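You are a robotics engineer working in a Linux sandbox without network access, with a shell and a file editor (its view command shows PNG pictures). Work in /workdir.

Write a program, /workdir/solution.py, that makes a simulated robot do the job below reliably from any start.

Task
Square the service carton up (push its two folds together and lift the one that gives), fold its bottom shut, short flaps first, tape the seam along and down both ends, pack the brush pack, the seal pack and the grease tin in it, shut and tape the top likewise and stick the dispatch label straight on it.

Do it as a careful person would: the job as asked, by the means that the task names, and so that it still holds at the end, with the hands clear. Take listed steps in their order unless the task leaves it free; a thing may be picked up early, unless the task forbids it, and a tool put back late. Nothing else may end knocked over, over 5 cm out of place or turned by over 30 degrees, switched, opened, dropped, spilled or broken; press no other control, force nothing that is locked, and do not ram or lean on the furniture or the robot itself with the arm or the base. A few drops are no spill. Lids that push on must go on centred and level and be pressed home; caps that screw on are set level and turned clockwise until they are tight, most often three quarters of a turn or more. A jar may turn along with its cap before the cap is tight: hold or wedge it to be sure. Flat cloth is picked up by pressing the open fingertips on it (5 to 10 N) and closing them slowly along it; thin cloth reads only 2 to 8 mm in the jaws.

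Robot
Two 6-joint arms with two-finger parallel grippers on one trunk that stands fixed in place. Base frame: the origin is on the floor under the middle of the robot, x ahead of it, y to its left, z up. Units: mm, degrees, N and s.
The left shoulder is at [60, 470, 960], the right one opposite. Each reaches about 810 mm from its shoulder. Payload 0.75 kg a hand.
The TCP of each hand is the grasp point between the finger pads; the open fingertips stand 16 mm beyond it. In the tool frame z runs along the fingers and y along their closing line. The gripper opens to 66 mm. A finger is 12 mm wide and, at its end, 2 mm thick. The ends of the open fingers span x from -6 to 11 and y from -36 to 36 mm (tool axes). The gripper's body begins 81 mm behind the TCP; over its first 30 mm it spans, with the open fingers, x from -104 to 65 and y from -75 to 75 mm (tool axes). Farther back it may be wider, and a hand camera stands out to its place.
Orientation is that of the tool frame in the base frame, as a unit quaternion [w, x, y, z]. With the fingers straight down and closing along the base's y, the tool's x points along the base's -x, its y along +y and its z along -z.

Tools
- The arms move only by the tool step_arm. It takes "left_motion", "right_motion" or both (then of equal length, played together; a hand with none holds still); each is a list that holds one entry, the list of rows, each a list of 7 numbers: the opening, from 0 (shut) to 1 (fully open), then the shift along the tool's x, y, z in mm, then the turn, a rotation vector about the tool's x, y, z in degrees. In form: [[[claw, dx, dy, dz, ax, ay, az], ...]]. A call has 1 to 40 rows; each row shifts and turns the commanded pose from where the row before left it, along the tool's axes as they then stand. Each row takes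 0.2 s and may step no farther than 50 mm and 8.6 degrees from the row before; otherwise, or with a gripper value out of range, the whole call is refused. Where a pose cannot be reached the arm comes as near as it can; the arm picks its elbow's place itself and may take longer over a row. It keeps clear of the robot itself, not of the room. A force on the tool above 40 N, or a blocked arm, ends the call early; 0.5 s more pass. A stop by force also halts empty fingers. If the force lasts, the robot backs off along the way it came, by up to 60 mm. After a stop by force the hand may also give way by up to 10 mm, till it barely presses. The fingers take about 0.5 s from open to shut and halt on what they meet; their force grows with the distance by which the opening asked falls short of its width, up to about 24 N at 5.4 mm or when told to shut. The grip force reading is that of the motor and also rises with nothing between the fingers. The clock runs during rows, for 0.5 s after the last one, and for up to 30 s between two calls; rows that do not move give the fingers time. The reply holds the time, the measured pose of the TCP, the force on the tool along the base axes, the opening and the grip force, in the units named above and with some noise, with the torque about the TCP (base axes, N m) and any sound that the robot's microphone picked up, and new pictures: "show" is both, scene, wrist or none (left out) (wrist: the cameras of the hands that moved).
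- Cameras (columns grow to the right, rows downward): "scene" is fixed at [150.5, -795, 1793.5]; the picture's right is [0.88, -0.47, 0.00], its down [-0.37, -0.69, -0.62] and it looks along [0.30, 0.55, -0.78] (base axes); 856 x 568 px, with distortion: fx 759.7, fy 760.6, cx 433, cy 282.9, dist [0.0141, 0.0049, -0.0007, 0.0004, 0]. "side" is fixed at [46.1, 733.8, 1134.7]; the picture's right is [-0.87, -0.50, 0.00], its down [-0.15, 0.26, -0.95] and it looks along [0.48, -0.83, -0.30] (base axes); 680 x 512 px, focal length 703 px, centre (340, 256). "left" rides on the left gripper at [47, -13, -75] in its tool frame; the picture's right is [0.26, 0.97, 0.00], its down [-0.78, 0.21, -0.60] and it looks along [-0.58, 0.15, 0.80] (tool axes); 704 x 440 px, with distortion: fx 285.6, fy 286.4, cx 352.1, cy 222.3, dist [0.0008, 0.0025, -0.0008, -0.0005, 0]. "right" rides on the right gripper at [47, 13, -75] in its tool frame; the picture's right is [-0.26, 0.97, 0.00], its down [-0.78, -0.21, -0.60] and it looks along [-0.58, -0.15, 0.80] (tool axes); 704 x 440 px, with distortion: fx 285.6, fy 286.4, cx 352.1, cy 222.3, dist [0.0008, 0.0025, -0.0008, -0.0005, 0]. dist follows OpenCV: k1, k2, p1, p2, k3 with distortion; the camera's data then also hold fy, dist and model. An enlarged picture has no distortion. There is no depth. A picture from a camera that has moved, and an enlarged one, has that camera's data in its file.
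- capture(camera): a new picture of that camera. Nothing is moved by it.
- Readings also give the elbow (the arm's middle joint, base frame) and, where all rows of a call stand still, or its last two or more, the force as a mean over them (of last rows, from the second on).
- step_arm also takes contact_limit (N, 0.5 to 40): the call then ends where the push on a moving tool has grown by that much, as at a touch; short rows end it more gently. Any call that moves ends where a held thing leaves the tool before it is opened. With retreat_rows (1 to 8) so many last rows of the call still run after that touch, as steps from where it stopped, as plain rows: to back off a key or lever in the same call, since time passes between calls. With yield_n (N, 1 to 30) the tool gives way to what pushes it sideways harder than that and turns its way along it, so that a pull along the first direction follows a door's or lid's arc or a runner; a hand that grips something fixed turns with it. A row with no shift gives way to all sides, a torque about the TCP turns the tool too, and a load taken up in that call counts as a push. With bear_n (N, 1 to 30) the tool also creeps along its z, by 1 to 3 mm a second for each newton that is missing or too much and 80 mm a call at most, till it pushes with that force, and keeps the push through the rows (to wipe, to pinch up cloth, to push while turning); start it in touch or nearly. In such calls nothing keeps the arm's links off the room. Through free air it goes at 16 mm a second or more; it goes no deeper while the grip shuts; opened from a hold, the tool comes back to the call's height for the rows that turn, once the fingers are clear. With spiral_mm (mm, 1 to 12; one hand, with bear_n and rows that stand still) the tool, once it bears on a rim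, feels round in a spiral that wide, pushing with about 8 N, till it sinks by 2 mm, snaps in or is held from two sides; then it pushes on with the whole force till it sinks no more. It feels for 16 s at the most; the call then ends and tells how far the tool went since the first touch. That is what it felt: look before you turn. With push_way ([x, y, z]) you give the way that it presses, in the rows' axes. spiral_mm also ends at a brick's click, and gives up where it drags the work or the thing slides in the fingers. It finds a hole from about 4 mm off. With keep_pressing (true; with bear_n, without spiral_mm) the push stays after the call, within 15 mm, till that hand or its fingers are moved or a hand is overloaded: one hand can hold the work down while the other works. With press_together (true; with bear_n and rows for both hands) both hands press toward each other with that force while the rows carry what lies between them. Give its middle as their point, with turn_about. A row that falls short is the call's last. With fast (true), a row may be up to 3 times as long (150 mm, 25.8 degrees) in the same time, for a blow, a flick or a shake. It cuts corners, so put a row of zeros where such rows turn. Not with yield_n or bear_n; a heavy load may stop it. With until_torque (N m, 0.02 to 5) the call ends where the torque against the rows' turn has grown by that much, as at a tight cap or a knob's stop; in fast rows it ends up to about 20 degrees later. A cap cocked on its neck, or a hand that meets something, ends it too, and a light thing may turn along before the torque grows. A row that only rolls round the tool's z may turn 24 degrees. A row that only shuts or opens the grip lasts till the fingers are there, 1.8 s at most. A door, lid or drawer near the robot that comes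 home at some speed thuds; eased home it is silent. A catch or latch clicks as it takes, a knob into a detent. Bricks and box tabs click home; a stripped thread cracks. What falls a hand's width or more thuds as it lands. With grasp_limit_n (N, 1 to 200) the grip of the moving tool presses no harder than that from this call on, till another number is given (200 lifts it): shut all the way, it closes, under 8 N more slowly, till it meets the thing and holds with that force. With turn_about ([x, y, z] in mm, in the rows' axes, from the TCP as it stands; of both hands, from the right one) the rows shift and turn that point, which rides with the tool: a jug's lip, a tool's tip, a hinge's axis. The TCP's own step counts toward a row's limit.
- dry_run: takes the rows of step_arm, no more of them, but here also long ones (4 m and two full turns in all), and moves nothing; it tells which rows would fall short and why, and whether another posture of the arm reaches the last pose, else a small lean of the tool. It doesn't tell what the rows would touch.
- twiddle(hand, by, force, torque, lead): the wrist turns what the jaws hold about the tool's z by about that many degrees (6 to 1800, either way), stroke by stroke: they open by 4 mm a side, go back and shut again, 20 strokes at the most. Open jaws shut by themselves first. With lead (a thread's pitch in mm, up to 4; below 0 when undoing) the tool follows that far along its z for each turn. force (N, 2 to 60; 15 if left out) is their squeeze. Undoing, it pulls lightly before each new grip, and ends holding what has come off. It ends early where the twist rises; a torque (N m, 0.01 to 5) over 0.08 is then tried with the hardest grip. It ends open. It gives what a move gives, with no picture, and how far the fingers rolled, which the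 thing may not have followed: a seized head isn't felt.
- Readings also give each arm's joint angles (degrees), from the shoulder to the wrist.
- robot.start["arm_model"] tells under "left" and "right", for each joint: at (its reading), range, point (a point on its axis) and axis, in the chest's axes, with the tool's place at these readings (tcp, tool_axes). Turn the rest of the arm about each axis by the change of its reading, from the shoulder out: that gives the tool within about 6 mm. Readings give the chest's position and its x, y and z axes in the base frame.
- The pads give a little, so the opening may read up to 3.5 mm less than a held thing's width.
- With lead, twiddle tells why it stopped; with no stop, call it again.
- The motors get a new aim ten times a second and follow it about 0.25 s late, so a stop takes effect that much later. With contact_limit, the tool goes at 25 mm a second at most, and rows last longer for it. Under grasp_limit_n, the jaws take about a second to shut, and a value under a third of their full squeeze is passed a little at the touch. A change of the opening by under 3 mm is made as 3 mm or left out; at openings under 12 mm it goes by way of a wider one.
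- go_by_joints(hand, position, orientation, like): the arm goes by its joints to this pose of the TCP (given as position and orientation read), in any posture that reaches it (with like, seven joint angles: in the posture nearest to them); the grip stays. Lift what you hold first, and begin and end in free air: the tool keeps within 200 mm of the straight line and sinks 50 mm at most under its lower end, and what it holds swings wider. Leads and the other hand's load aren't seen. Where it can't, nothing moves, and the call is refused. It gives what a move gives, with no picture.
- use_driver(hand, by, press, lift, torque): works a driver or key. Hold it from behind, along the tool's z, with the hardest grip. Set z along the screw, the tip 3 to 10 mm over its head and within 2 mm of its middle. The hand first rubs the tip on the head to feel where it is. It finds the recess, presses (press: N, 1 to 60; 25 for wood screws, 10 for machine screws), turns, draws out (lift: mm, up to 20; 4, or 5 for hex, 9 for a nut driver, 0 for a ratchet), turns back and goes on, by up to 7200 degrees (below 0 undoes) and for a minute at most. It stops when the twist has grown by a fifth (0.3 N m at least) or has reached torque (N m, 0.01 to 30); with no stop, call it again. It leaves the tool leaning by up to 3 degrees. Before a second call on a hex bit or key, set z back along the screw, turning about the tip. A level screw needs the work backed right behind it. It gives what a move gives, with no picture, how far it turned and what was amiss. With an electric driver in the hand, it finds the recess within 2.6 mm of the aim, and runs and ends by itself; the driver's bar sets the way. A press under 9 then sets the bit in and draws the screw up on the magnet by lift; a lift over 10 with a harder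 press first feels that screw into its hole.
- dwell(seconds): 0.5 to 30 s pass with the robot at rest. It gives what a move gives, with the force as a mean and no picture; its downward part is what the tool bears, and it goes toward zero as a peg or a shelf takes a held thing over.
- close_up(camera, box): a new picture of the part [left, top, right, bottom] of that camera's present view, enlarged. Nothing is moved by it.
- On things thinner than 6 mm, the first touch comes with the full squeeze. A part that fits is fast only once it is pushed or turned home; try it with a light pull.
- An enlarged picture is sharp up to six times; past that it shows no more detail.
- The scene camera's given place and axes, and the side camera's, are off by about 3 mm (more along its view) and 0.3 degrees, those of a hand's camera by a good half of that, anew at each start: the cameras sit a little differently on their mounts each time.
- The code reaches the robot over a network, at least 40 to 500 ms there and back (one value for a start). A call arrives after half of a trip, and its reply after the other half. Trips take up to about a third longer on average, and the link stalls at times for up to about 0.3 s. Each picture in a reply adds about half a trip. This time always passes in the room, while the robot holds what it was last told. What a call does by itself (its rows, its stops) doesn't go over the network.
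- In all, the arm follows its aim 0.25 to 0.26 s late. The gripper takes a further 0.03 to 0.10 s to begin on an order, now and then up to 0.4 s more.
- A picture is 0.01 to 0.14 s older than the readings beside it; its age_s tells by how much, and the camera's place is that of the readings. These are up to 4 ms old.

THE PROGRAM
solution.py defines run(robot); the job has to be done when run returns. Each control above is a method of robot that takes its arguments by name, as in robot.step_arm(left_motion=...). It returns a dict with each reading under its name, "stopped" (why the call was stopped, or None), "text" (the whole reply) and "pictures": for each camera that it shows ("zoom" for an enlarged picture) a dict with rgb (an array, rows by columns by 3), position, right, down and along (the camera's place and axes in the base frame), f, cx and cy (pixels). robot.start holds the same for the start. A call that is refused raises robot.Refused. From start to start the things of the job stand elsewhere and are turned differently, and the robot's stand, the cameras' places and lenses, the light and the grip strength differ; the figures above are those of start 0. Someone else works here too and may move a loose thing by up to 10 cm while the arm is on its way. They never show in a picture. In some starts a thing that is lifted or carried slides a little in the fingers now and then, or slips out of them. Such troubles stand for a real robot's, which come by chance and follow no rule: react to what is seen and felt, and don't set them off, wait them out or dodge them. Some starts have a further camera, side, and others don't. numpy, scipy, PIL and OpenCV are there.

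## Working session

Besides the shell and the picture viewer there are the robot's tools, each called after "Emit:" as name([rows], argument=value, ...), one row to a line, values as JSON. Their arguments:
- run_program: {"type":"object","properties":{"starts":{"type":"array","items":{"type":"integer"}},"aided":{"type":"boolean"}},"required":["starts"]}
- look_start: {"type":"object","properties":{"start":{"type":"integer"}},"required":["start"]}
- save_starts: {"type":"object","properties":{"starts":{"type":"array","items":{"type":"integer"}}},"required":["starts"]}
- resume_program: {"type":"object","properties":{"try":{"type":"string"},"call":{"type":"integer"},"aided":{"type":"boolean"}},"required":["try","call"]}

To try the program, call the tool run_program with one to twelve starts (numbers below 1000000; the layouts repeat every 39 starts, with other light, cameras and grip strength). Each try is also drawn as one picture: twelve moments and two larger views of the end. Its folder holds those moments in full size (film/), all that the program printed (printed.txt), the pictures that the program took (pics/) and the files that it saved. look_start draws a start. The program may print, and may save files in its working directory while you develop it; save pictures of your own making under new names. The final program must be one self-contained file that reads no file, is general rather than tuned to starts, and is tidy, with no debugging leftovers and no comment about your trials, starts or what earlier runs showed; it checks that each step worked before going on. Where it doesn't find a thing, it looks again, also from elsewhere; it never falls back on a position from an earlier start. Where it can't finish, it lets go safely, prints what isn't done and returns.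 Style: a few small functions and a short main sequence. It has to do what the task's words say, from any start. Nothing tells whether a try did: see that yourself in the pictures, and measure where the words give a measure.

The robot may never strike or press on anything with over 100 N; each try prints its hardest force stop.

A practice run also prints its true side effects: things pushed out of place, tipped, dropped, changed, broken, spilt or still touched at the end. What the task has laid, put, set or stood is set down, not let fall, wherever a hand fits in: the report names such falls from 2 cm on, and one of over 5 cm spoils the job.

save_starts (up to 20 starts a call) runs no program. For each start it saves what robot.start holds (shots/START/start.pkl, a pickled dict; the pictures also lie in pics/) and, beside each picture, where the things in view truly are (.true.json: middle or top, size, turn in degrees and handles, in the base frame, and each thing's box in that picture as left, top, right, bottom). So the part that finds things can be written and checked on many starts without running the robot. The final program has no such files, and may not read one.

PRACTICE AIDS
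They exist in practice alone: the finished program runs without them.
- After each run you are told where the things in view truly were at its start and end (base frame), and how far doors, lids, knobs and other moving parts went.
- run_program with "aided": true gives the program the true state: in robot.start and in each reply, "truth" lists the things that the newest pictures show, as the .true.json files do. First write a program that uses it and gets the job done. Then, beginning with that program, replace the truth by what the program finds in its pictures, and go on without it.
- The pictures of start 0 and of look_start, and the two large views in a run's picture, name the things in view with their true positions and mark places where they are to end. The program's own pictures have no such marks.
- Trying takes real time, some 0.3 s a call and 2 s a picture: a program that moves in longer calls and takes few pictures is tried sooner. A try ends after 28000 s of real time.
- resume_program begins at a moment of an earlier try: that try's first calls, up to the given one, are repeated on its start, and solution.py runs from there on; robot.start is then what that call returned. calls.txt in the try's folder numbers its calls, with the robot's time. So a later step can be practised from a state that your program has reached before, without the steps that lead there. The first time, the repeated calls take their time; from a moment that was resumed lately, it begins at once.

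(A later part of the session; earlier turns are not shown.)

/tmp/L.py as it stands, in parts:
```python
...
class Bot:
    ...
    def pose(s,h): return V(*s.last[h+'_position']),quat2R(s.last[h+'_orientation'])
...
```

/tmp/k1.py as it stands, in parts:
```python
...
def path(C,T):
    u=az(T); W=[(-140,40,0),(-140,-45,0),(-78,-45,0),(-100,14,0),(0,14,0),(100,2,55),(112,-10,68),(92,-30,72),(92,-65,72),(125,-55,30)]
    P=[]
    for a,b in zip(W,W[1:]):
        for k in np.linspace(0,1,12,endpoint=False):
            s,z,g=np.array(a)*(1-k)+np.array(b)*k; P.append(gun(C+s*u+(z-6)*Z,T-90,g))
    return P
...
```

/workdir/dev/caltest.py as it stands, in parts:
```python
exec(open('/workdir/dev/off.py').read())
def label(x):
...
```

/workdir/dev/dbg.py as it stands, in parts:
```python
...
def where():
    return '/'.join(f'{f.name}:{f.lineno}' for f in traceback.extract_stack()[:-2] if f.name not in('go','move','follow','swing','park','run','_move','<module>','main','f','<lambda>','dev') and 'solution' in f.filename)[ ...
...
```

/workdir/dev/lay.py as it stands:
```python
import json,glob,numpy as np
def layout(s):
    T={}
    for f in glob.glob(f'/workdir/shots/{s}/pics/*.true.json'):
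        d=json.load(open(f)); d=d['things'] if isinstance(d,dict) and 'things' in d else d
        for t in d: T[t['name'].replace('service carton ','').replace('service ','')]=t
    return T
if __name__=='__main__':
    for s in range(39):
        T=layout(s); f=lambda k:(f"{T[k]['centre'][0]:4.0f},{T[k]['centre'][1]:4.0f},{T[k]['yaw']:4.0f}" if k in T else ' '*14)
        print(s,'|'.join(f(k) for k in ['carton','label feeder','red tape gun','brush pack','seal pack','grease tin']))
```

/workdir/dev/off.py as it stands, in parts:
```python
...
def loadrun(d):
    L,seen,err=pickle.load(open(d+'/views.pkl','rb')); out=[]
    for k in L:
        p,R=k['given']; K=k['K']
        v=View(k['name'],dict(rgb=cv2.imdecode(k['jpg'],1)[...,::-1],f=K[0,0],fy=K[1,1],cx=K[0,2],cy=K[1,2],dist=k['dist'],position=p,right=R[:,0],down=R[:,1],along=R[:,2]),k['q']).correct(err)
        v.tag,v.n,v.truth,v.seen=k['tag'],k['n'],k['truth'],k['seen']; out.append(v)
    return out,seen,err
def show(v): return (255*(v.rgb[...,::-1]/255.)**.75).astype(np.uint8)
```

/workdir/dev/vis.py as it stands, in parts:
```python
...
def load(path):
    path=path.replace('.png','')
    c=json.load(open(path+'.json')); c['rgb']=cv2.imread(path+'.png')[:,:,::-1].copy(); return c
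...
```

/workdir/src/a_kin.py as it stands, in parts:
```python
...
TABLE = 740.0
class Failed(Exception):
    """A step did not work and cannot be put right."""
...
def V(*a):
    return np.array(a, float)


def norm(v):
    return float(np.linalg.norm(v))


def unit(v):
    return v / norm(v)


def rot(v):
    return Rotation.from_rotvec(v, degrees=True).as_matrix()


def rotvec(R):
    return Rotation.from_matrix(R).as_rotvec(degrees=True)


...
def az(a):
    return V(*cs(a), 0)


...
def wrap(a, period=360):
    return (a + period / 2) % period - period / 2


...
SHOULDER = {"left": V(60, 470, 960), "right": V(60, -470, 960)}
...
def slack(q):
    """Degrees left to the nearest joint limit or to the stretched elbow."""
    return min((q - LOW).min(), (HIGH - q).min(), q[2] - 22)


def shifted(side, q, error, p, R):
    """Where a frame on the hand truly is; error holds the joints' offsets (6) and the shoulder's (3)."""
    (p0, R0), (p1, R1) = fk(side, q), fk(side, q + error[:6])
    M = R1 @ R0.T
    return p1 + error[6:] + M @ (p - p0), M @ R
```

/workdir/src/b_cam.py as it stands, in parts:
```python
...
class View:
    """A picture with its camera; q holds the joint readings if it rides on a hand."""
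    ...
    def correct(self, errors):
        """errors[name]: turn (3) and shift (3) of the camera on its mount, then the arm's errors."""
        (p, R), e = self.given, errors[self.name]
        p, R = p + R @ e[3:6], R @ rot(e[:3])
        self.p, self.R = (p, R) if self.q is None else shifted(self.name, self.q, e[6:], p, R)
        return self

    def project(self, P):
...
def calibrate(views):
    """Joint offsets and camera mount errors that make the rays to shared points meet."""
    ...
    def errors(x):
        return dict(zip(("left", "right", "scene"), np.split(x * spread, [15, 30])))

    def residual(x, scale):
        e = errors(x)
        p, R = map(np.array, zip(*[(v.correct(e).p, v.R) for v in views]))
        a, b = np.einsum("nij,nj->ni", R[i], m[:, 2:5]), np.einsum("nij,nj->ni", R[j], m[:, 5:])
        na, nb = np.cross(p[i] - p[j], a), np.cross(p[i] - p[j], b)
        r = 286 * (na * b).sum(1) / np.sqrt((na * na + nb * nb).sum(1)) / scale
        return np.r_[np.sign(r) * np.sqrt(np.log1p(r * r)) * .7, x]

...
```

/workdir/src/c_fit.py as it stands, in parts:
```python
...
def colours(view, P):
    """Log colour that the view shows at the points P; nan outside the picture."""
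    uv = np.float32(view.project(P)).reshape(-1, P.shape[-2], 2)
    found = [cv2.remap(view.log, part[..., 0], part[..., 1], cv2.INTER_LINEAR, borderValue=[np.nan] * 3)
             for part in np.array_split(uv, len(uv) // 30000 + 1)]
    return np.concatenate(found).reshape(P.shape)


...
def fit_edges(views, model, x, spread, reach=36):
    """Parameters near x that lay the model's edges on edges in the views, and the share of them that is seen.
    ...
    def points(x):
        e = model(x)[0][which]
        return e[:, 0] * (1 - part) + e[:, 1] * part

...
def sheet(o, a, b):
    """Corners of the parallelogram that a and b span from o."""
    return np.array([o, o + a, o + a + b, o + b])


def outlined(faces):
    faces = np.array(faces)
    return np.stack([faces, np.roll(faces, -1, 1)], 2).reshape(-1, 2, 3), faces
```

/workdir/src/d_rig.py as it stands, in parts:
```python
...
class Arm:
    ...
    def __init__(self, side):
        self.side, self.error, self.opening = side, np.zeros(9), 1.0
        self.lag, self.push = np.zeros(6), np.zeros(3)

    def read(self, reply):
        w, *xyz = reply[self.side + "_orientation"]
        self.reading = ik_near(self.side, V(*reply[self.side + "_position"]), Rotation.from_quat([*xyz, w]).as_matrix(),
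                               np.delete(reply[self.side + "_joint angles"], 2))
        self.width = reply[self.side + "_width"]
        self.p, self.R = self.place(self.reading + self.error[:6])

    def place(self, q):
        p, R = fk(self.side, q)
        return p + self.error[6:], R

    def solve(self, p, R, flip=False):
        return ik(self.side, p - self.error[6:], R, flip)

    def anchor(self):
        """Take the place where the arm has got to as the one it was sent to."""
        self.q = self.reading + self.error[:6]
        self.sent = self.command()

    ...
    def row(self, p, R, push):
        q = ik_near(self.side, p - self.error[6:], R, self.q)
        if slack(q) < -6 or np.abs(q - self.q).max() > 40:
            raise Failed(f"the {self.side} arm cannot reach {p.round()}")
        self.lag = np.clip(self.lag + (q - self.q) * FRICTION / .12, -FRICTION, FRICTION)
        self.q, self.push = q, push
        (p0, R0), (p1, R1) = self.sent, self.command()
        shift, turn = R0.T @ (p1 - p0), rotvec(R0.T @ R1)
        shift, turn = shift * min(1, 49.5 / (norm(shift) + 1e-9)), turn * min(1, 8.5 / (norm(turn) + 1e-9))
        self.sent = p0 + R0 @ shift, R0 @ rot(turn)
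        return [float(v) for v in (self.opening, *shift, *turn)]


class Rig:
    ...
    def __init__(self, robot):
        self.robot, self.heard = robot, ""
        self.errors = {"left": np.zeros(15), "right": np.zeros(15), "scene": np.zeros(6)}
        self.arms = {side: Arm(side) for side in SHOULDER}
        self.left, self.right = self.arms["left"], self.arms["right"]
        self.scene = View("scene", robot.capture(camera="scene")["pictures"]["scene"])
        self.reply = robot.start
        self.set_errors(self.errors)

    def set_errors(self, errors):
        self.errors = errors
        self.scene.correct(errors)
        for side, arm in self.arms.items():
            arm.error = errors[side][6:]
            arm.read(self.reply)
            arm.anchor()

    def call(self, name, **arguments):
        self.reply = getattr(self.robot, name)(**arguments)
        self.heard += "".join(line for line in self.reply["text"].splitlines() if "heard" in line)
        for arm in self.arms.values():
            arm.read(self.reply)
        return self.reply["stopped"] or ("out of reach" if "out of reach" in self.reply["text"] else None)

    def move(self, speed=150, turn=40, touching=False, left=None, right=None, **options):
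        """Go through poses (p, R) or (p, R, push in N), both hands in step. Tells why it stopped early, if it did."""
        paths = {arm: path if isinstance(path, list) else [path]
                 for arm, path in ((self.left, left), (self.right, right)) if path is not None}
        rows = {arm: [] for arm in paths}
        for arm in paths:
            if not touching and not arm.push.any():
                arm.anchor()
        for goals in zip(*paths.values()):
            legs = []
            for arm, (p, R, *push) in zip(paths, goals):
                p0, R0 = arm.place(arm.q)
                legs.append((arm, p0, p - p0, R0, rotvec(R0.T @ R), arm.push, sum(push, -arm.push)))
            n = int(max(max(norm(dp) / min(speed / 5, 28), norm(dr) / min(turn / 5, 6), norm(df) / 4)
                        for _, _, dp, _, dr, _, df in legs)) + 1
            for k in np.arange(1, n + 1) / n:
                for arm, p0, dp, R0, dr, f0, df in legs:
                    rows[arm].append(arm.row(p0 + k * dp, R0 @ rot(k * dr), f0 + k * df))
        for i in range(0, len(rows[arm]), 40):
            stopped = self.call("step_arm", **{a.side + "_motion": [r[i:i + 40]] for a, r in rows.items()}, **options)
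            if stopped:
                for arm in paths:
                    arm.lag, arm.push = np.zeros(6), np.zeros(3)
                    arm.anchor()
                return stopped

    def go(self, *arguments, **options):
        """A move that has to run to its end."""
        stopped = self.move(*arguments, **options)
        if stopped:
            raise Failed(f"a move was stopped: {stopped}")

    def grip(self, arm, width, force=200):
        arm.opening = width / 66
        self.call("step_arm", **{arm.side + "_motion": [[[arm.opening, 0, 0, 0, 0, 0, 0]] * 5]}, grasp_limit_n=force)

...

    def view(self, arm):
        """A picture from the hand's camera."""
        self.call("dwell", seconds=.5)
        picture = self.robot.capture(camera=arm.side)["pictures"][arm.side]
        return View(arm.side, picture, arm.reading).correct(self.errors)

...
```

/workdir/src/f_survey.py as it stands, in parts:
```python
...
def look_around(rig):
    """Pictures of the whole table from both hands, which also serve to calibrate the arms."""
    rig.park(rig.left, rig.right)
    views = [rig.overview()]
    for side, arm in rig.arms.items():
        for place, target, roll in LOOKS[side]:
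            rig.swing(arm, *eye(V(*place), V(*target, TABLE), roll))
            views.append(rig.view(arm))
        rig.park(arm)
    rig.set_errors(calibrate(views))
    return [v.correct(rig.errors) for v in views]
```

View /tmp/m.png

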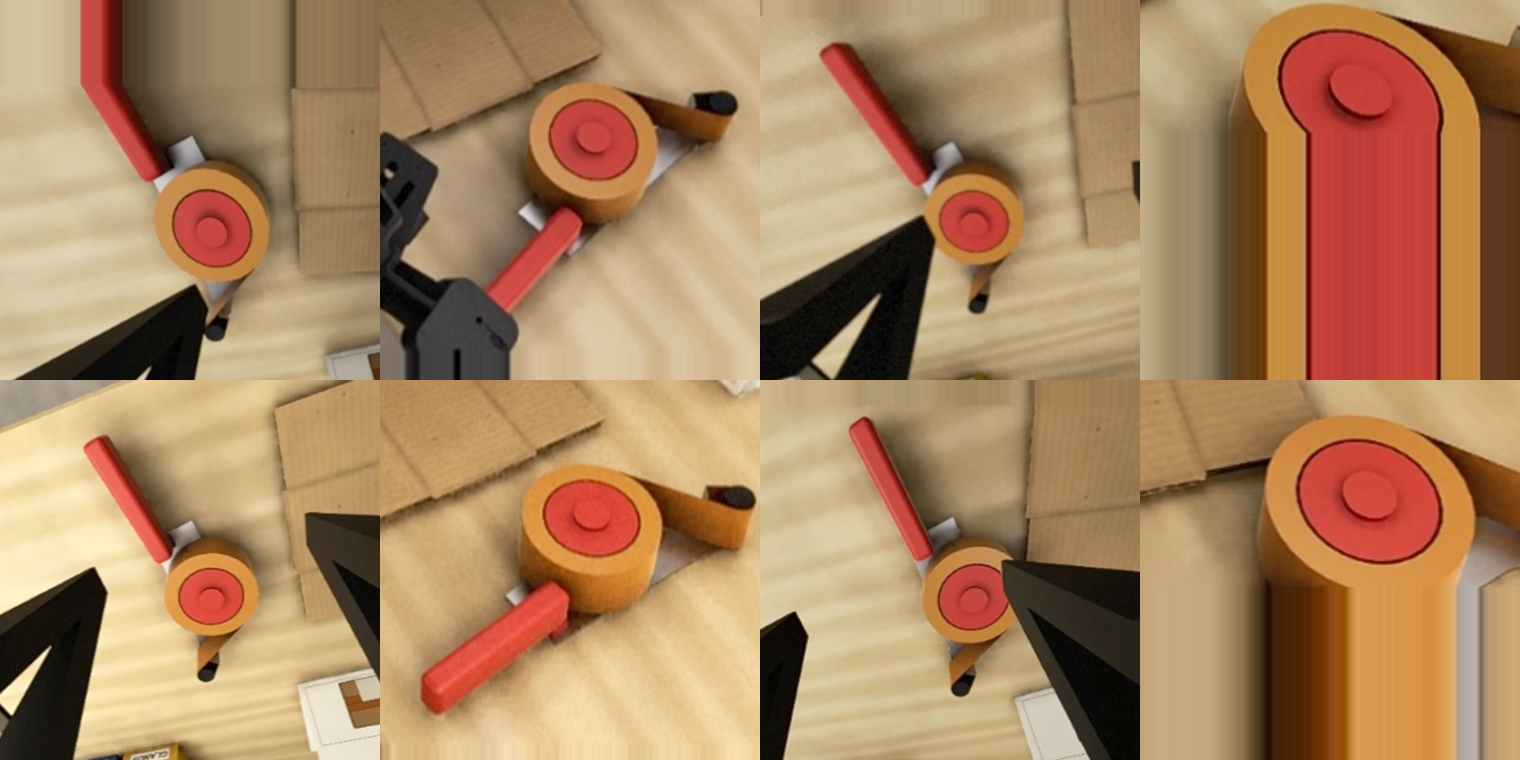

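```bash
cd /workdir; python3 - <<'E'
import pickle,sys
sys.path.insert(0,'dev')
from lay import layout
T=layout(0)
for k,t in T.items(): print(k,{a:b for a,b in t.items() if a in('centre','size','foot_top_z','hinge','axis','pivot','yaw')})
print(T['left wall'].keys())
L,seen,e=pickle.load(open('runs/062_start14/views.pkl','rb')); print(seen.keys()); print({a:b for a,b in seen['red tape gun'].items() if a!='box'})
E
```

```text
carton {'centre': [490.0, -75.0, 742.0], 'size': [220.0, 101.0, 4.0], 'yaw': -90.0, 'foot_top_z': [740.0, 743.0]}
brush pack {'centre': [547.0, 288.0, 755.0], 'size': [80.0, 45.0, 30.0], 'yaw': 131.0, 'foot_top_z': [740.0, 770.0]}
inside {'size': [208.0, 138.0], 'yaw': -90.0}
seal pack {'centre': [437.0, 189.0, 753.0], 'size': [70.0, 52.0, 26.0], 'yaw': -103.0, 'foot_top_z': [740.0, 766.0]}
grease tin {'centre': [390.0, 94.0, 757.0], 'size': [50.0, 50.0, 34.0], 'yaw': -34.0, 'foot_top_z': [740.0, 774.0]}
dispatch label {'centre': [540.0, 150.0, 815.0], 'size': [76.0, 114.0, 0.0], 'yaw': -90.0, 'foot_top_z': [814.0, 816.0]}
label feeder {'centre': [566.0, 150.0, 777.0], 'size': [120.0, 118.0, 75.0], 'yaw': -90.0, 'foot_top_z': [740.0, 815.0]}
left bottom flap {'centre': [405.0, -40.0, 748.0], 'axis': [0.0, -1.0, 0.03], 'pivot': [443.0, -40.0, 748.0]}
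front bottom flap {'centre': [401.0, -75.0, 742.0], 'axis': [0.0, 1.0, 0.0], 'pivot': [439.0, -75.0, 742.0]}
left wall {'centre': [490.0, -40.0, 748.0], 'axis': [-1.0, 0.0, 0.0], 'pivot': [490.0, -115.0, 749.0]}
back bottom flap {'centre': [401.0, -225.0, 751.0], 'axis': [0.0, -1.0, 0.0], 'pivot': [439.0, -225.0, 751.0]}
right bottom flap {'centre': [405.0, -260.0, 744.0], 'axis': [0.0, 1.0, -0.03], 'pivot': [443.0, -260.0, 744.0]}
left top flap {'centre': [575.0, -40.0, 748.0], 'axis': [0.0, 1.0, -0.03], 'pivot': [537.0, -40.0, 748.0]}
back wall {'centre': [490.0, -225.0, 751.0], 'axis': [-1.0, 0.0, 0.0], 'pivot': [490.0, -335.0, 749.0]}
front top flap {'centre': [579.0, -75.0, 742.0], 'axis': [0.0, -1.0, 0.0], 'pivot': [541.0, -75.0, 742.0]}
right wall {'centre': [490.0, -260.0, 744.0], 'axis': [-1.0, 0.0, 0.0], 'pivot': [490.0, -185.0, 743.0]}
dict_keys(['name', 'centre', 'moves', 'axis', 'pivot', 'now', 'shut_open', 'box'])
dict_keys(['brush pack', 'inside', 'seal pack', 'grease tin', 'dispatch label', 'back wall', 'back bottom flap', 'right wall', 'right bottom flap', 'back top flap', 'right top flap', 'front bottom flap', 'left wall', 'left bottom flap', 'front top flap', 'left top flap', 'carton', 'label feeder', 'red tape gun'])
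{'name': 'red tape gun', 'centre': [484.0, -606.0, 769.0], 'size': [307.0, 125.0, 58.0], 'yaw': 10.0, 'tilt': 0, 'foot_top_z': [740.0, 798.0], 'handles': [[395.0, -639.0, 769.0]]}
```

```bash
cd /workdir; cat > src/e_things.py <<'E'
# ---------------------------------------------------------------- finding the things

def top_view(views, z, likeness, centre, half):
    """How like the wanted colour each point of a level square is (4 mm a pixel), and the points."""
    steps = np.arange(-half, half, 4.)
    P = V(*centre[:2], z) + steps[:, None, None] * X + steps[:, None] * Y
    seen = []
    for v in views:
        c = colours(v, P) - v.wood
        usable = (c.max(2) > -.95) & ((P - v.p) @ v.R[:, 2] > 30)
        seen.append(np.where(usable, likeness(c[..., 0] - c[..., 1], c[..., 1] - c[..., 2], c.max(2)), np.nan))
    count = np.isfinite(seen).sum(0)
    return np.float32(np.nansum(seen, 0) / (count + .3)), P


def ramp(value, low, high):
    return np.clip((value - low) / (high - low), 0, 1)


def oblong(length, width, x=0, y=0):
    return V(x, y, 0) + sheet(V(-length, -width, 0) / 2, length * X, width * Y)


def ring(radius, x=0, y=0):
    return V(x, y, 0) + radius * np.array([az(a) for a in np.linspace(0, 360, int(radius * .6), False)])


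def level(polygon, z):
    return np.stack([polygon, np.roll(polygon, -1, 0)], 1) + z * Z


def solid(polygon, low, high):
    sides = [sheet(a, b - a, (high - low) * Z) for a, b in level(polygon, low)]
    return np.array(sides + [polygon + high * Z])


def placed(points, pose):
    """Points of a thing, with the thing at (x, y, bearing) on the table."""
    return points @ rot(Z * pose[2]).T + V(pose[0], pose[1], TABLE)


class Kind:
    """How a thing looks from above: patches of its colour at a height, its edges, and the room that it takes."""

    def __init__(self, name, likeness, height, patches, period, blocks, edges=None):
        self.name, self.likeness, self.height, self.patches = name, likeness, height, patches
        self.period, self.blocks = period, blocks
        self.faces = np.concatenate([solid(oblong(*b[:4]), 0, b[4]) for b in blocks]) if edges is None else np.zeros((0, 4, 3))
        self.edges = outlined(self.faces)[0] if edges is None else np.concatenate(edges)

    def model(self, pose):
        return placed(self.edges, pose), placed(self.faces, pose)

    def find(self, views, centre=(500, -170), half=680):
        """The thing's (x, y, bearing), or None if it does not show."""
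        like, P = top_view(views, TABLE + self.height, self.likeness, centre, half)
        r, best = int(np.abs(np.concatenate(self.patches)).max() * 1.42 / 4) + 6, (0,)
        for angle in np.arange(-self.period / 2, self.period / 2, 4):
            inside = np.zeros((2 * r + 1, 2 * r + 1), np.float32)
            for patch in self.patches:
                cv2.fillPoly(inside, [np.int32(placed(patch, (0, 0, angle))[:, 1::-1] * 4 + 16 * r)], 1, shift=4)
            around = cv2.dilate(inside, np.ones((9, 9))) - inside
            score = cv2.filter2D(like, -1, inside / inside.sum() - around / around.sum(), borderType=cv2.BORDER_CONSTANT)
            best = max(best, (score.max(), *P.reshape(-1, 3)[score.argmax(), :2], angle))
        self.score = best[0]
        if best[0] < .25:
            return None
        pose, self.share = fit_edges(views, self.model, best[1:], (4, 4, 3), reach=16)
        return pose


def red(warm, yellow, bright):
    return ramp(warm, .3, .6)


def green(warm, yellow, bright):
    return ramp(-warm, .25, .5)


def lemon(warm, yellow, bright):
    return ramp(yellow, .25, .5) * ramp(-warm, -.2, -.1)


def brown(warm, yellow, bright):
    return ramp(warm + .3 * yellow, .04, .1) * ramp(-warm, -.3, -.2) * ramp(-yellow, -.35, -.25)


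def white(warm, yellow, bright):
    return ramp(-yellow, .12, .25) * ramp(bright, .2, .45) * ramp(-warm, -.1, 0)


def pale(warm, yellow, bright):
    return ramp(-yellow, .12, .22) * ramp(bright, -.5, -.3) * ramp(-warm, -.1, 0)


BRUSH = Kind("brush pack", red, 27, [oblong(80, 45)], 180, [(80, 45, 0, 0, 30)])
SEAL = Kind("seal pack", green, 24, [oblong(70, 52)], 180, [(70, 52, 0, 0, 26)])
TIN = Kind("grease tin", lemon, 30, [ring(25)], 1, [(46, 46, 0, 0, 34)], [level(ring(25), 34)])
LABEL = Kind("dispatch label", white, 75, [oblong(114, 76)], 180, [(118, 120, 26, 0, 75), (114, 76, 0, 0, 75)],
             [level(oblong(114, 76), 75)])
GUN = Kind("tape gun", red, 48, [oblong(130, 24, -88, -17.5), ring(37, 35.5, 7.5)], 360,
           [(130, 24, -88, -17.5, 46), (104, 104, 35.5, 7.5, 58), (80, 60, 114, -33, 56)],
           [level(ring(55, 35.5, 7.5), 53), level(ring(38, 35.5, 7.5), 53), level(oblong(130, 22, -88, -17.5), 42)])
FLAT = Kind("flat carton", brown, 9, [oblong(370, 250)], 180, [(370, 252, 0, 0, 12)],
            [level(oblong(370, 250), 9), level(oblong(370, 98), 9)[::2]])
LEAFLET = Kind("leaflet", pale, 2, [oblong(90, 420)], 90, [(160, 420, 35, 0, 20), (130, 420, 50, 0, 265)],
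               [level(oblong(90, 420), 2)[3:]])
PACKS = SEAL, BRUSH, TIN


def wood_tone(views):
    """Colour of the bare table top in these views, all of one camera."""
    P = V(320, -700, TABLE) + np.arange(0, 380, 6)[:, None, None] * X + np.arange(0, 1030, 6)[:, None] * Y
    c = np.concatenate([colours(v, P).reshape(-1, 3) for v in views])
    c = c[c[:, 0] - c[:, 2] > .25]
    return np.median(c[c[:, 1] > np.median(c[:, 1])], 0)


def table_edge(views):
    """x of the table's near edge."""
    like, P = top_view(views, TABLE, lambda warm, yellow, bright: ramp(warm + yellow, -.3, -.15), (380, -60), 220)
    return P[np.argmax(np.median(like, 1) > .5), 0, 0]


E
python3 - <<'E'
s=open('/workdir/src/b_cam.py').read()
s=s.replace('''        self.p, self.R = (p, R) if self.q is None else shifted(self.name, self.q, e[6:], p, R)
''','''        self.p, self.R = (p, R) if self.q is None else shifted(self.name, self.q, e[6:], p, R)
        self.wood = errors.get(self.name + " wood")
''')
open('/workdir/src/b_cam.py','w').write(s)
s=open('/workdir/src/f_survey.py').read()
s=s.replace('''    rig.set_errors(calibrate(views))
''','''    errors = calibrate(views)
    for name in list(errors):
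        errors[name + " wood"] = wood_tone([v.correct(errors) for v in views if v.name == name])
    rig.set_errors(errors)
''')
open('/workdir/src/f_survey.py','w').write(s)
s=open('/workdir/dev/off.py').read()
s=s.replace("    return out,seen,err","""    if 'left wood' not in err:
        for n in list(err): err[n+' wood']=wood_tone([v for v in out if v.name==n])
        [v.correct(err) for v in out]
    return out,seen,err""")
open('/workdir/dev/off.py','w').write(s)
E
cat > /tmp/t5.py <<'E'
exec(open('/workdir/dev/off.py').read())
out={}
for s in (2,6,8,9,10,12,14,22,26,27,30,37):
    vs,seen,e=loadrun(f'/workdir/runs/062_start{s}'); vs=vs[:17]; t0=time.time(); o=f'{s} e{table_edge(vs):.0f}'; out[s]={'edge':table_edge(vs)}
    for K,n,dy in((FLAT,'carton',0),(BRUSH,'brush pack',0),(SEAL,'seal pack',0),(TIN,'grease tin',0),(LABEL,'dispatch label',90),(GUN,'red tape gun',0),(LEAFLET,'',0)):
        x=K.find(vs); out[s][K.name]=x; t=seen.get(n)
        if x is not None and t:
            c=V(*t['centre'][:2],t['yaw']+dy)
            if K is FLAT: c[:2]+=75*az(c[2])[:2]
            x=x-c; x[2]=wrap(x[2],K.period)
        o+=f" {K.name[:2]}{'' if x is None else x.round().astype(int)}{K.score:.2f}/{K.share:.1f}".replace('0.','.').replace('[ ','[').replace('  ',' ')
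    print(o,'%.0fs'%(time.time()-t0))
pickle.dump(out,open('/tmp/found.pkl','wb'))
E
python3 /tmp/t5.py 2>&1 | tail -14
```

```text
2 e204 fl[5 -2 0].72/.9 br[5 -2 -1].50/.9 se[4 -3 1].54/.8 gr[4 -2 0].79/.9 di[4 -2 -1].80/.9 ta[4 -2 0].55/.8 le[1131 -642  1].45/.2 5s
6 e208 fl[5 0 0].76/.8 br[3 -1 -1].54/1.0 se[3 0 0].61/.8 gr[5 -1 0].80/.8 di[3 0 -1].80/.9 ta[3 0 1].67/.8 le[1130 -642  -3].42/.2 5s
8 e304 fl[3 -1 0].76/.8 br[2 2 0].56/.9 se[2 1 0].59/.9 gr[2 2 0].83/.9 di[3 2 -1].84/.9 ta[2 5 -5].60/.8 le[784 -266  -9].43/.9 5s
9 e252 fl[2 1 1].83/.8 br[0 0 1].54/.9 se[-1 1 1].55/.9 gr[-1 1 0].79/1.0 di[0 1 -1].82/.9 ta[4 2 0].59/.8 le[1128 -642  -7].45/.2 5s
10 e252 fl[-1 4 0].75/.8 br[-2 3 0].47/.8 se[-3 3 1].50/.7 gr[-4 2 0].81/.8 di[-3 3 0].83/.9 ta[1 3 1].64/.7 le[715 -210 -10].44/.8 5s
12 e252 fl[1 0 0].76/.8 br[0 2 0].50/.8 se[-1 1 -1].59/.9 gr[0 2 0].80/.9 di[-1 1 0].86/.9 ta[0 2 1].59/.8 le[1127 -642  3].46/.2 5s
14 e296 fl[-3 0 1].74/.8 br[-6 1 1].54/.8 se[-6 1 -1].61/.9 gr[-6 1 0].68/.9 di[-6 2 0].81/.8 ta[-4 3 0].58/.9 le[251 -258  -3].41/.5 5s
22 e248 fl[-2 0 0].82/.9 br[-4 -1 -1].54/.9 se[-4 0 -1].61/1.0 gr[-4 -1 0].82/.9 di[-5 -2 0].82/.9 ta[-4 1 0].56/.9 le[1135 -642  0].42/.3 5s
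26 e300 fl[0 -2 0].84/.8 br[-188 -786  64].55/.7 se[0 -2 1].62/.9 gr[-1 -3 0].76/.9 di[1 -3 -1].81/.8 ta[-2 0 0].61/.9 le[842 -262  0].42/.9 5s
27 e304 fl[4 -2 0].78/.8 br[1 0 0].51/1.0 se[2 0 0].58/.9 gr[0 0 0].76/.9 di[4 -1 -2].81/.8 ta[2 2 0].63/.8 le[1129 -638  -5].41/.2 5s
30 e296 fl[-3 -3 0].70/.8 br[-5 -1 0].51/.9 se[-6 0 1].60/.9 gr[-6 -1 0].74/.9 di[-5 0 0].78/.8 ta[-3 2 0].69/.8 le[1123 -481  -7].41/.2 5s
37 e252 fl[1 -1 0].81/.8 br[1 0 0].54/.9 se[1 0 2].61/.8 gr[1 -1 0].82/.9 di[0 0 -1].82/.9 ta[-1 2 2].56/.9 le[209 -246  0].58/.8 5s
```

```bash
cd /workdir; python3 - <<'E'
s=open('/workdir/src/b_cam.py').read()
s=s.replace("np.sqrt(np.log1p(r * r)) * .7, x]","np.sqrt(np.log1p(r * r)) * .7, x, 5 * (x[12] + x[27])]")
open('/workdir/src/b_cam.py','w').write(s)
s=open('/workdir/src/e_things.py').read()
s=s.replace('''    def find(self, views, centre=(500, -170), half=680):
        """The thing's (x, y, bearing), or None if it does not show."""
        like, P = top_view(views, TABLE + self.height, self.likeness, centre, half)
''','''    def find(self, views, low, high):
        """The thing's (x, y, bearing) if it shows with its middle between two corners, else None."""
        low, high = V(*low), V(*high)
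        like, P = top_view(views, TABLE + self.height, self.likeness, (low + high) / 2, max(high - low) / 2 + 240)
        allowed = ((P[..., :2] > low) & (P[..., :2] < high)).all(2)
''').replace("borderType=cv2.BORDER_CONSTANT)\n","borderType=cv2.BORDER_CONSTANT) * allowed\n")
open('/workdir/src/e_things.py','w').write(s)
s=open('/tmp/t5.py').read()
s=s.replace("x=K.find(vs)","x=K.find(vs,*((( 570,-450),(900,0)) if K is LEAFLET else ((250,-850),(750,-300)) if K is GUN else ((200,-550),(750,0)) if K is FLAT else ((200,-300),(750,500))))")
s=s.replace("t0=time.time();","t0=time.time(); e.update(calibrate(vs)); [v.correct(e) for v in vs];")
open('/tmp/t5.py','w').write(s)
E
python3 /tmp/t5.py 2>&1 | tail -14 | cut -c1-190
```

```text
2 e204 fl[5 -2 0].72/.9 br[4 -2 -1].50/.9 se[3 -2 1].55/.8 gr[3 -2 0].79/.9 di[4 -2 -1].81/.9 ta[3 -2 0].55/.8 le[761 -230  5].38/.9 9s
6 e208 fl[6 1 0].76/.8 br[3 -1 -1].53/1.0 se[3 0 1].63/.8 gr[5 0 0].80/.8 di[3 -1 -1].79/.9 ta[2 0 1].67/.8 le[693 -350  0].41/.8 10s
8 e300 fl[2 -1 0].75/.8 br[1 1 0].56/.9 se[0 1 -1].62/.9 gr[1 2 0].83/.9 di[1 1 0].85/.9 ta[0 5 -5].60/.8 le[783 -266  -9].43/.9 10s
9 e252 fl[3 1 1].83/.8 br[2 0 1].52/.9 se[2 0 2].53/.9 gr[1 0 0].76/1.0 di[2 1 0].83/.9 ta[5 2 0].59/.7 le[763 -238  -1].42/.9 9s
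10 e248 fl[-2 4 0].75/.8 br[-5 3 0].45/.8 se[-5 3 0].50/.7 gr[-5 3 0].81/.8 di[-4 4 0].84/.9 ta[1 4 1].63/.7 le[714 -210  -9].44/.8 9s
12 e252 fl[0 0 0].75/.8 br[0 1 1].52/.8 se[-1 2 -2].58/.9 gr[-1 2 0].80/.9 di[-1 2 0].85/.9 ta[-1 2 1].59/.8 le[760 -166  3].42/.9 9s
14 e292 fl[-4 0 1].74/.8 br[-7 1 0].54/.8 se[-6 1 0].61/.9 gr[-7 2 0].67/.9 di[-7 1 0].80/.8 ta[-4 2 -1].58/.9 le[784 -302  0].41/.8 9s
22 e244 fl[-5 0 0].82/.9 br[-7 -1 0].53/.9 se[-7 0 0].61/1.0 gr[-7 -1 0].78/.9 di[-7 -1 1].82/.9 ta[-6 2 0].56/.9 le[698 -294  5].38/.8 11s
26 e300 fl[0 -2 0].84/.8 br[1 -3 -1].49/.8 se[0 -2 1].64/.9 gr[0 -2 0].78/.9 di[1 -1 -1].81/.8 ta[0 -2 0].62/.9 le[842 -262  0].42/.9 9s
27 e304 fl[4 -1 0].78/.8 br[2 0 -1].52/1.0 se[3 0 1].59/.9 gr[1 -1 0].77/.9 di[3 0 -1].81/.9 ta[2 1 0].63/.8 le[847 -250  5].39/.8 8s
30 e296 fl[-4 -2 0].70/.8 br[-6 0 0].49/.9 se[-7 -1 1].60/.9 gr[-7 -2 0].73/.9 di[-7 -1 0].79/.8 ta[-4 1 1].68/.8 le[797 -166  8].36/.9 9s
37 e252 fl[-2 0 0].81/.9 br[-1 0 0].52/.9 se[0 0 1].60/.8 gr[-1 0 0].81/.9 di[-1 0 0].82/.9 ta[-3 2 2].56/.9 le[761 -274  -9].42/.9 9s
```

```bash
cd /workdir; sed -i 's/, x, 5 \* (x\[12\] + x\[27\])\]/, x]/' src/b_cam.py
python3 - <<'E'
s=open('/workdir/src/d_rig.py').read()
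s=s.replace('''        """Go through poses (p, R) or (p, R, push in N), both hands in step. Tells why it stopped early, if it did."""''','''        """Go through goals (p, R, push in N, opening in mm; the last two may be left out), both hands in step.

        Tells why it stopped early, if it did."""''')
s=s.replace('''            for arm, (p, R, *push) in zip(paths, goals):
                p0, R0 = arm.place(arm.q)
                legs.append((arm, p0, p - p0, R0, rotvec(R0.T @ R), arm.push, sum(push, -arm.push)))
''','''            for arm, (p, R, *rest) in zip(paths, goals):
                p0, R0 = arm.place(arm.q)
                push, arm.opening = rest + [0 * Z, arm.opening][len(rest):]
                legs.append((arm, p0, p - p0, R0, rotvec(R0.T @ R), arm.push, push - arm.push))
''')
s=s.replace("side, np.zeros(9), 1.0","side, np.zeros(9), 66").replace("(self.opening, *shift, *turn)","(self.opening / 66, *shift, *turn)")
s=s.replace('''        arm.opening = width / 66
        self.call("step_arm", **{arm.side + "_motion": [[[arm.opening, 0''','''        arm.opening = width
        self.call("step_arm", **{arm.side + "_motion": [[[width / 66, 0''')
s=s.replace('''    def anchor(self):''','''    def reaches(self, p, R, flip=False, margin=4):
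        wrist = (p - 200 * R[:, 2] - SHOULDER[self.side])[:2]
        return slack(self.solve(p, R, flip)) > margin and norm(wrist) > 200

    def anchor(self):''')
s=s.replace('''    def view(self, arm):''','''    def rise(self, arm, height=1040):
        """Take the hand straight up, and then toward its shoulder as far as it must for that."""
        p = V(*arm.p[:2], max(arm.p[2], height))
        while arm.solve(p, arm.R)[2] < 30:
            p = p + 5 * unit((SHOULDER[arm.side] - p + 200 * arm.R[:, 2]) * V(1, 1, 0))
        self.go(**{arm.side: [(arm.p + (p - arm.p) * V(.2, .2, .5), arm.R), (p, arm.R)]})

    def view(self, arm):''')
open('/workdir/src/d_rig.py','w').write(s)
E
cat >> src/f_survey.py <<'E'
def hand_points(p, R, width=0):
    """Points on the outside of a hand: fingers, rail, the two cameras and the motor."""
    w = width / 2
    parts = [((-6, 10), (w + 2,), (-16,)), ((-14, 16), (w + 16,), (15,)), ((-24, 25), (w + 30,), (50,)),
             ((-28, 25), (0, 40, 75), (65, 95)), ((-104, -65), (22,), (90, 130)), ((65,), (30,), (65, 90)),
             ((-25, 25), (25,), (150, 200))]
    points = [(x, s * y, -b) for part in parts for x, y, b in itertools.product(*part) for s in (1, -1)]
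    return p + np.array(points) @ R.T


def distance(points, pose, blocks):
    """Least distance from the points to the blocks (length, width, x, y, height) of a thing at that pose."""
    own, b = (points - V(*pose[:2], TABLE)) @ rot(Z * pose[2]), np.array(blocks, float)
    out = np.dstack([np.abs(own[:, None, :2] - b[:, 2:4]) - b[:, :2] / 2, own[:, None, 2] - b[:, 4]])
    return (np.linalg.norm(np.maximum(out, 0), axis=2) + np.minimum(out.max(2), 0)).min()


class Bench:
    """Where the things lie on the table."""

    def __init__(self, views):
        self.edge, self.at = table_edge(views), {}
        regions = {GUN: ((250, -900), (750, -330)), LEAFLET: ((570, -450), (900, 0)), FLAT: ((220, -550), (750, 0))}
        for kind in (GUN, LEAFLET, FLAT, LABEL, *PACKS):
            self.at[kind] = kind.find(views, *regions.get(kind, ((200, -300), (750, 500))))
            if self.at[kind] is None:
                raise Failed(f"the {kind.name} is not to be seen")

    def gap(self, points, kinds=(GUN, LEAFLET, LABEL)):
        """Least distance from the points to these things and to the robot's own slab."""
        return min([distance(points, (0, 0, 0), [(360, 1300, 0, 0, 93)])]
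                   + [distance(points, self.at[k], k.blocks) for k in kinds if k in self.at])

    def in_the_way(self, points, margin):
        return [k for k in PACKS if k in self.at and distance(points, self.at[k], k.blocks) < margin]


def patch(pose, length, width, z=5):
    """Points that cover an oblong on the table."""
    grid = itertools.product(np.linspace(-.5, .5, int(length / 25) + 2), np.linspace(-.5, .5, int(width / 25) + 2))
    return placed(np.array([(length * i, width * j, z) for i, j in grid]), pose)


E
cat > dev/alllay.py <<'E'
"""layouts of all 39 starts -> dev/lay.pkl (truth + vision on the start pictures)"""
exec(open('/workdir/dev/off.py').read())
sys.path.insert(0,'/workdir/dev'); from lay import layout
F=pickle.load(open('/tmp/found.pkl','rb')); out={}
for s in range(39):
    if s in F: out[s]=F[s]; continue
    T=layout(s); st=pickle.load(open(f'/workdir/shots/{s}/start.pkl','rb')); vs=[View(k,p) for k,p in st['pictures'].items()]
    for v in vs: v.wood=wood_tone([v])
    o={'edge':table_edge(vs[:])}
    for K,n,dy in((FLAT,'carton',0),(BRUSH,'brush pack',0),(SEAL,'seal pack',0),(TIN,'grease tin',0),(LABEL,'dispatch label',90)):
        t=T[n]; c=V(*t['centre'][:2],t['yaw']+dy)
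        if K is FLAT: c[:2]+=75*az(c[2])[:2]
        o[K.name]=c
    sc=[v for v in vs if v.name in('scene','side')]
    o[GUN.name]=GUN.find(sc,(250,-900),(750,-330)); g=GUN.score; o[LEAFLET.name]=LEAFLET.find(sc,(570,-450),(900,0)); out[s]=o
    print(s,o['edge'],o[FLAT.name].round(),o[GUN.name] is not None and o[GUN.name].round(),round(g,2),o[LEAFLET.name] is not None and o[LEAFLET.name].round())
pickle.dump(out,open('/workdir/dev/lay.pkl','wb'))
E
python3 dev/alllay.py
```

```text
0 292.0 [ 490. -150.  -90.] [ 482. -445.   12.] 0.48 [ 785. -138.    0.]
1 252.0 [ 422. -140. -100.] [ 584. -402.  -89.] 0.44 [ 758. -106.   -3.]
3 296.0 [ 494. -236.  -79.] [ 556. -525.   26.] 0.57 [ 894. -179.  -33.]
4 296.0 [ 490. -250.  -90.] [ 487. -555.   21.] 0.54 [ 855. -359.  -49.]
5 304.0 [ 489. -204.  -63.] [ 551. -496.   33.] 0.55 [ 797. -134.    9.]
7 296.0 [ 450. -270.  -98.] [ 536. -536.   17.] 0.39 [ 742. -174.   -8.]
11 304.0 [ 490. -200.  -90.] [ 485. -498.   -0.] 0.31 False
13 296.0 [ 431. -328.  -75.] [ 545. -586.    2.] 0.45 [ 784. -262.    6.]
15 296.0 [ 478. -173. -103.] [ 566. -439.   -3.] 0.33 [ 700. -138.    0.]
16 296.0 [ 490. -250.  -90.] [ 494. -545.   13.] 0.41 [ 897. -317.  -47.]
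17 252.0 [ 440. -200.  -90.] [ 437. -505.   12.] 0.49 [ 736. -202.    0.]
18 244.0 [ 434. -299.  -98.] [ 529. -547.   -1.] 0.55 [769. -26. -33.]
19 252.0 [ 436. -320.  -69.] [ 459. -648.  -14.] 0.46 [ 781. -190.    9.]
20 292.0 [ 458. -190. -110.] [ 537. -485.    3.] 0.44 [ 837. -130.   -5.]
21 204.0 [ 396. -273.  -94.] [ 412. -540.   24.] 0.33 [ 719. -158.  -15.]
23 244.0 [ 424. -259.  -99.] [ 493. -561.    0.] 0.44 [ 717. -198.   -6.]
24 208.0 [ 325. -170. -102.] [ 419. -494.    8.] 0.38 False
25 248.0 [ 440. -250.  -90.] [ 431. -552.    6.] 0.46 [ 735. -246.    0.]
28 296.0 [ 498. -233.  -60.] [ 512. -536.   15.] 0.52 [ 786. -290.    7.]
29 252.0 [ 473. -310.  -80.] [ 494. -588.   12.] 0.56 [ 734. -262.    0.]
31 248.0 [ 448. -250.  -82.] [ 546. -530.   -0.] 0.4 [ 731. -214.   -0.]
32 296.0 [ 487. -224.  -97.] [ 586. -543.  -18.] 0.51 [768. -49. -19.]
33 292.0 [ 440. -300.  -90.] [ 423. -606.    7.] 0.38 False
34 304.0 [ 471. -260. -124.] [ 530. -548.   13.] 0.4 [ 740. -118.   -5.]
35 248.0 [ 420. -189.  -88.] [ 433. -500.   13.] 0.53 [ 807. -288.  -42.]
36 204.0 [ 412. -292.  -65.] [ 446. -569.    8.] 0.38 [ 724. -230.   -7.]
38 256.0 [ 440. -200.  -90.] [ 445. -491.   13.] 0.43 [ 847. -255.  -45.]
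```

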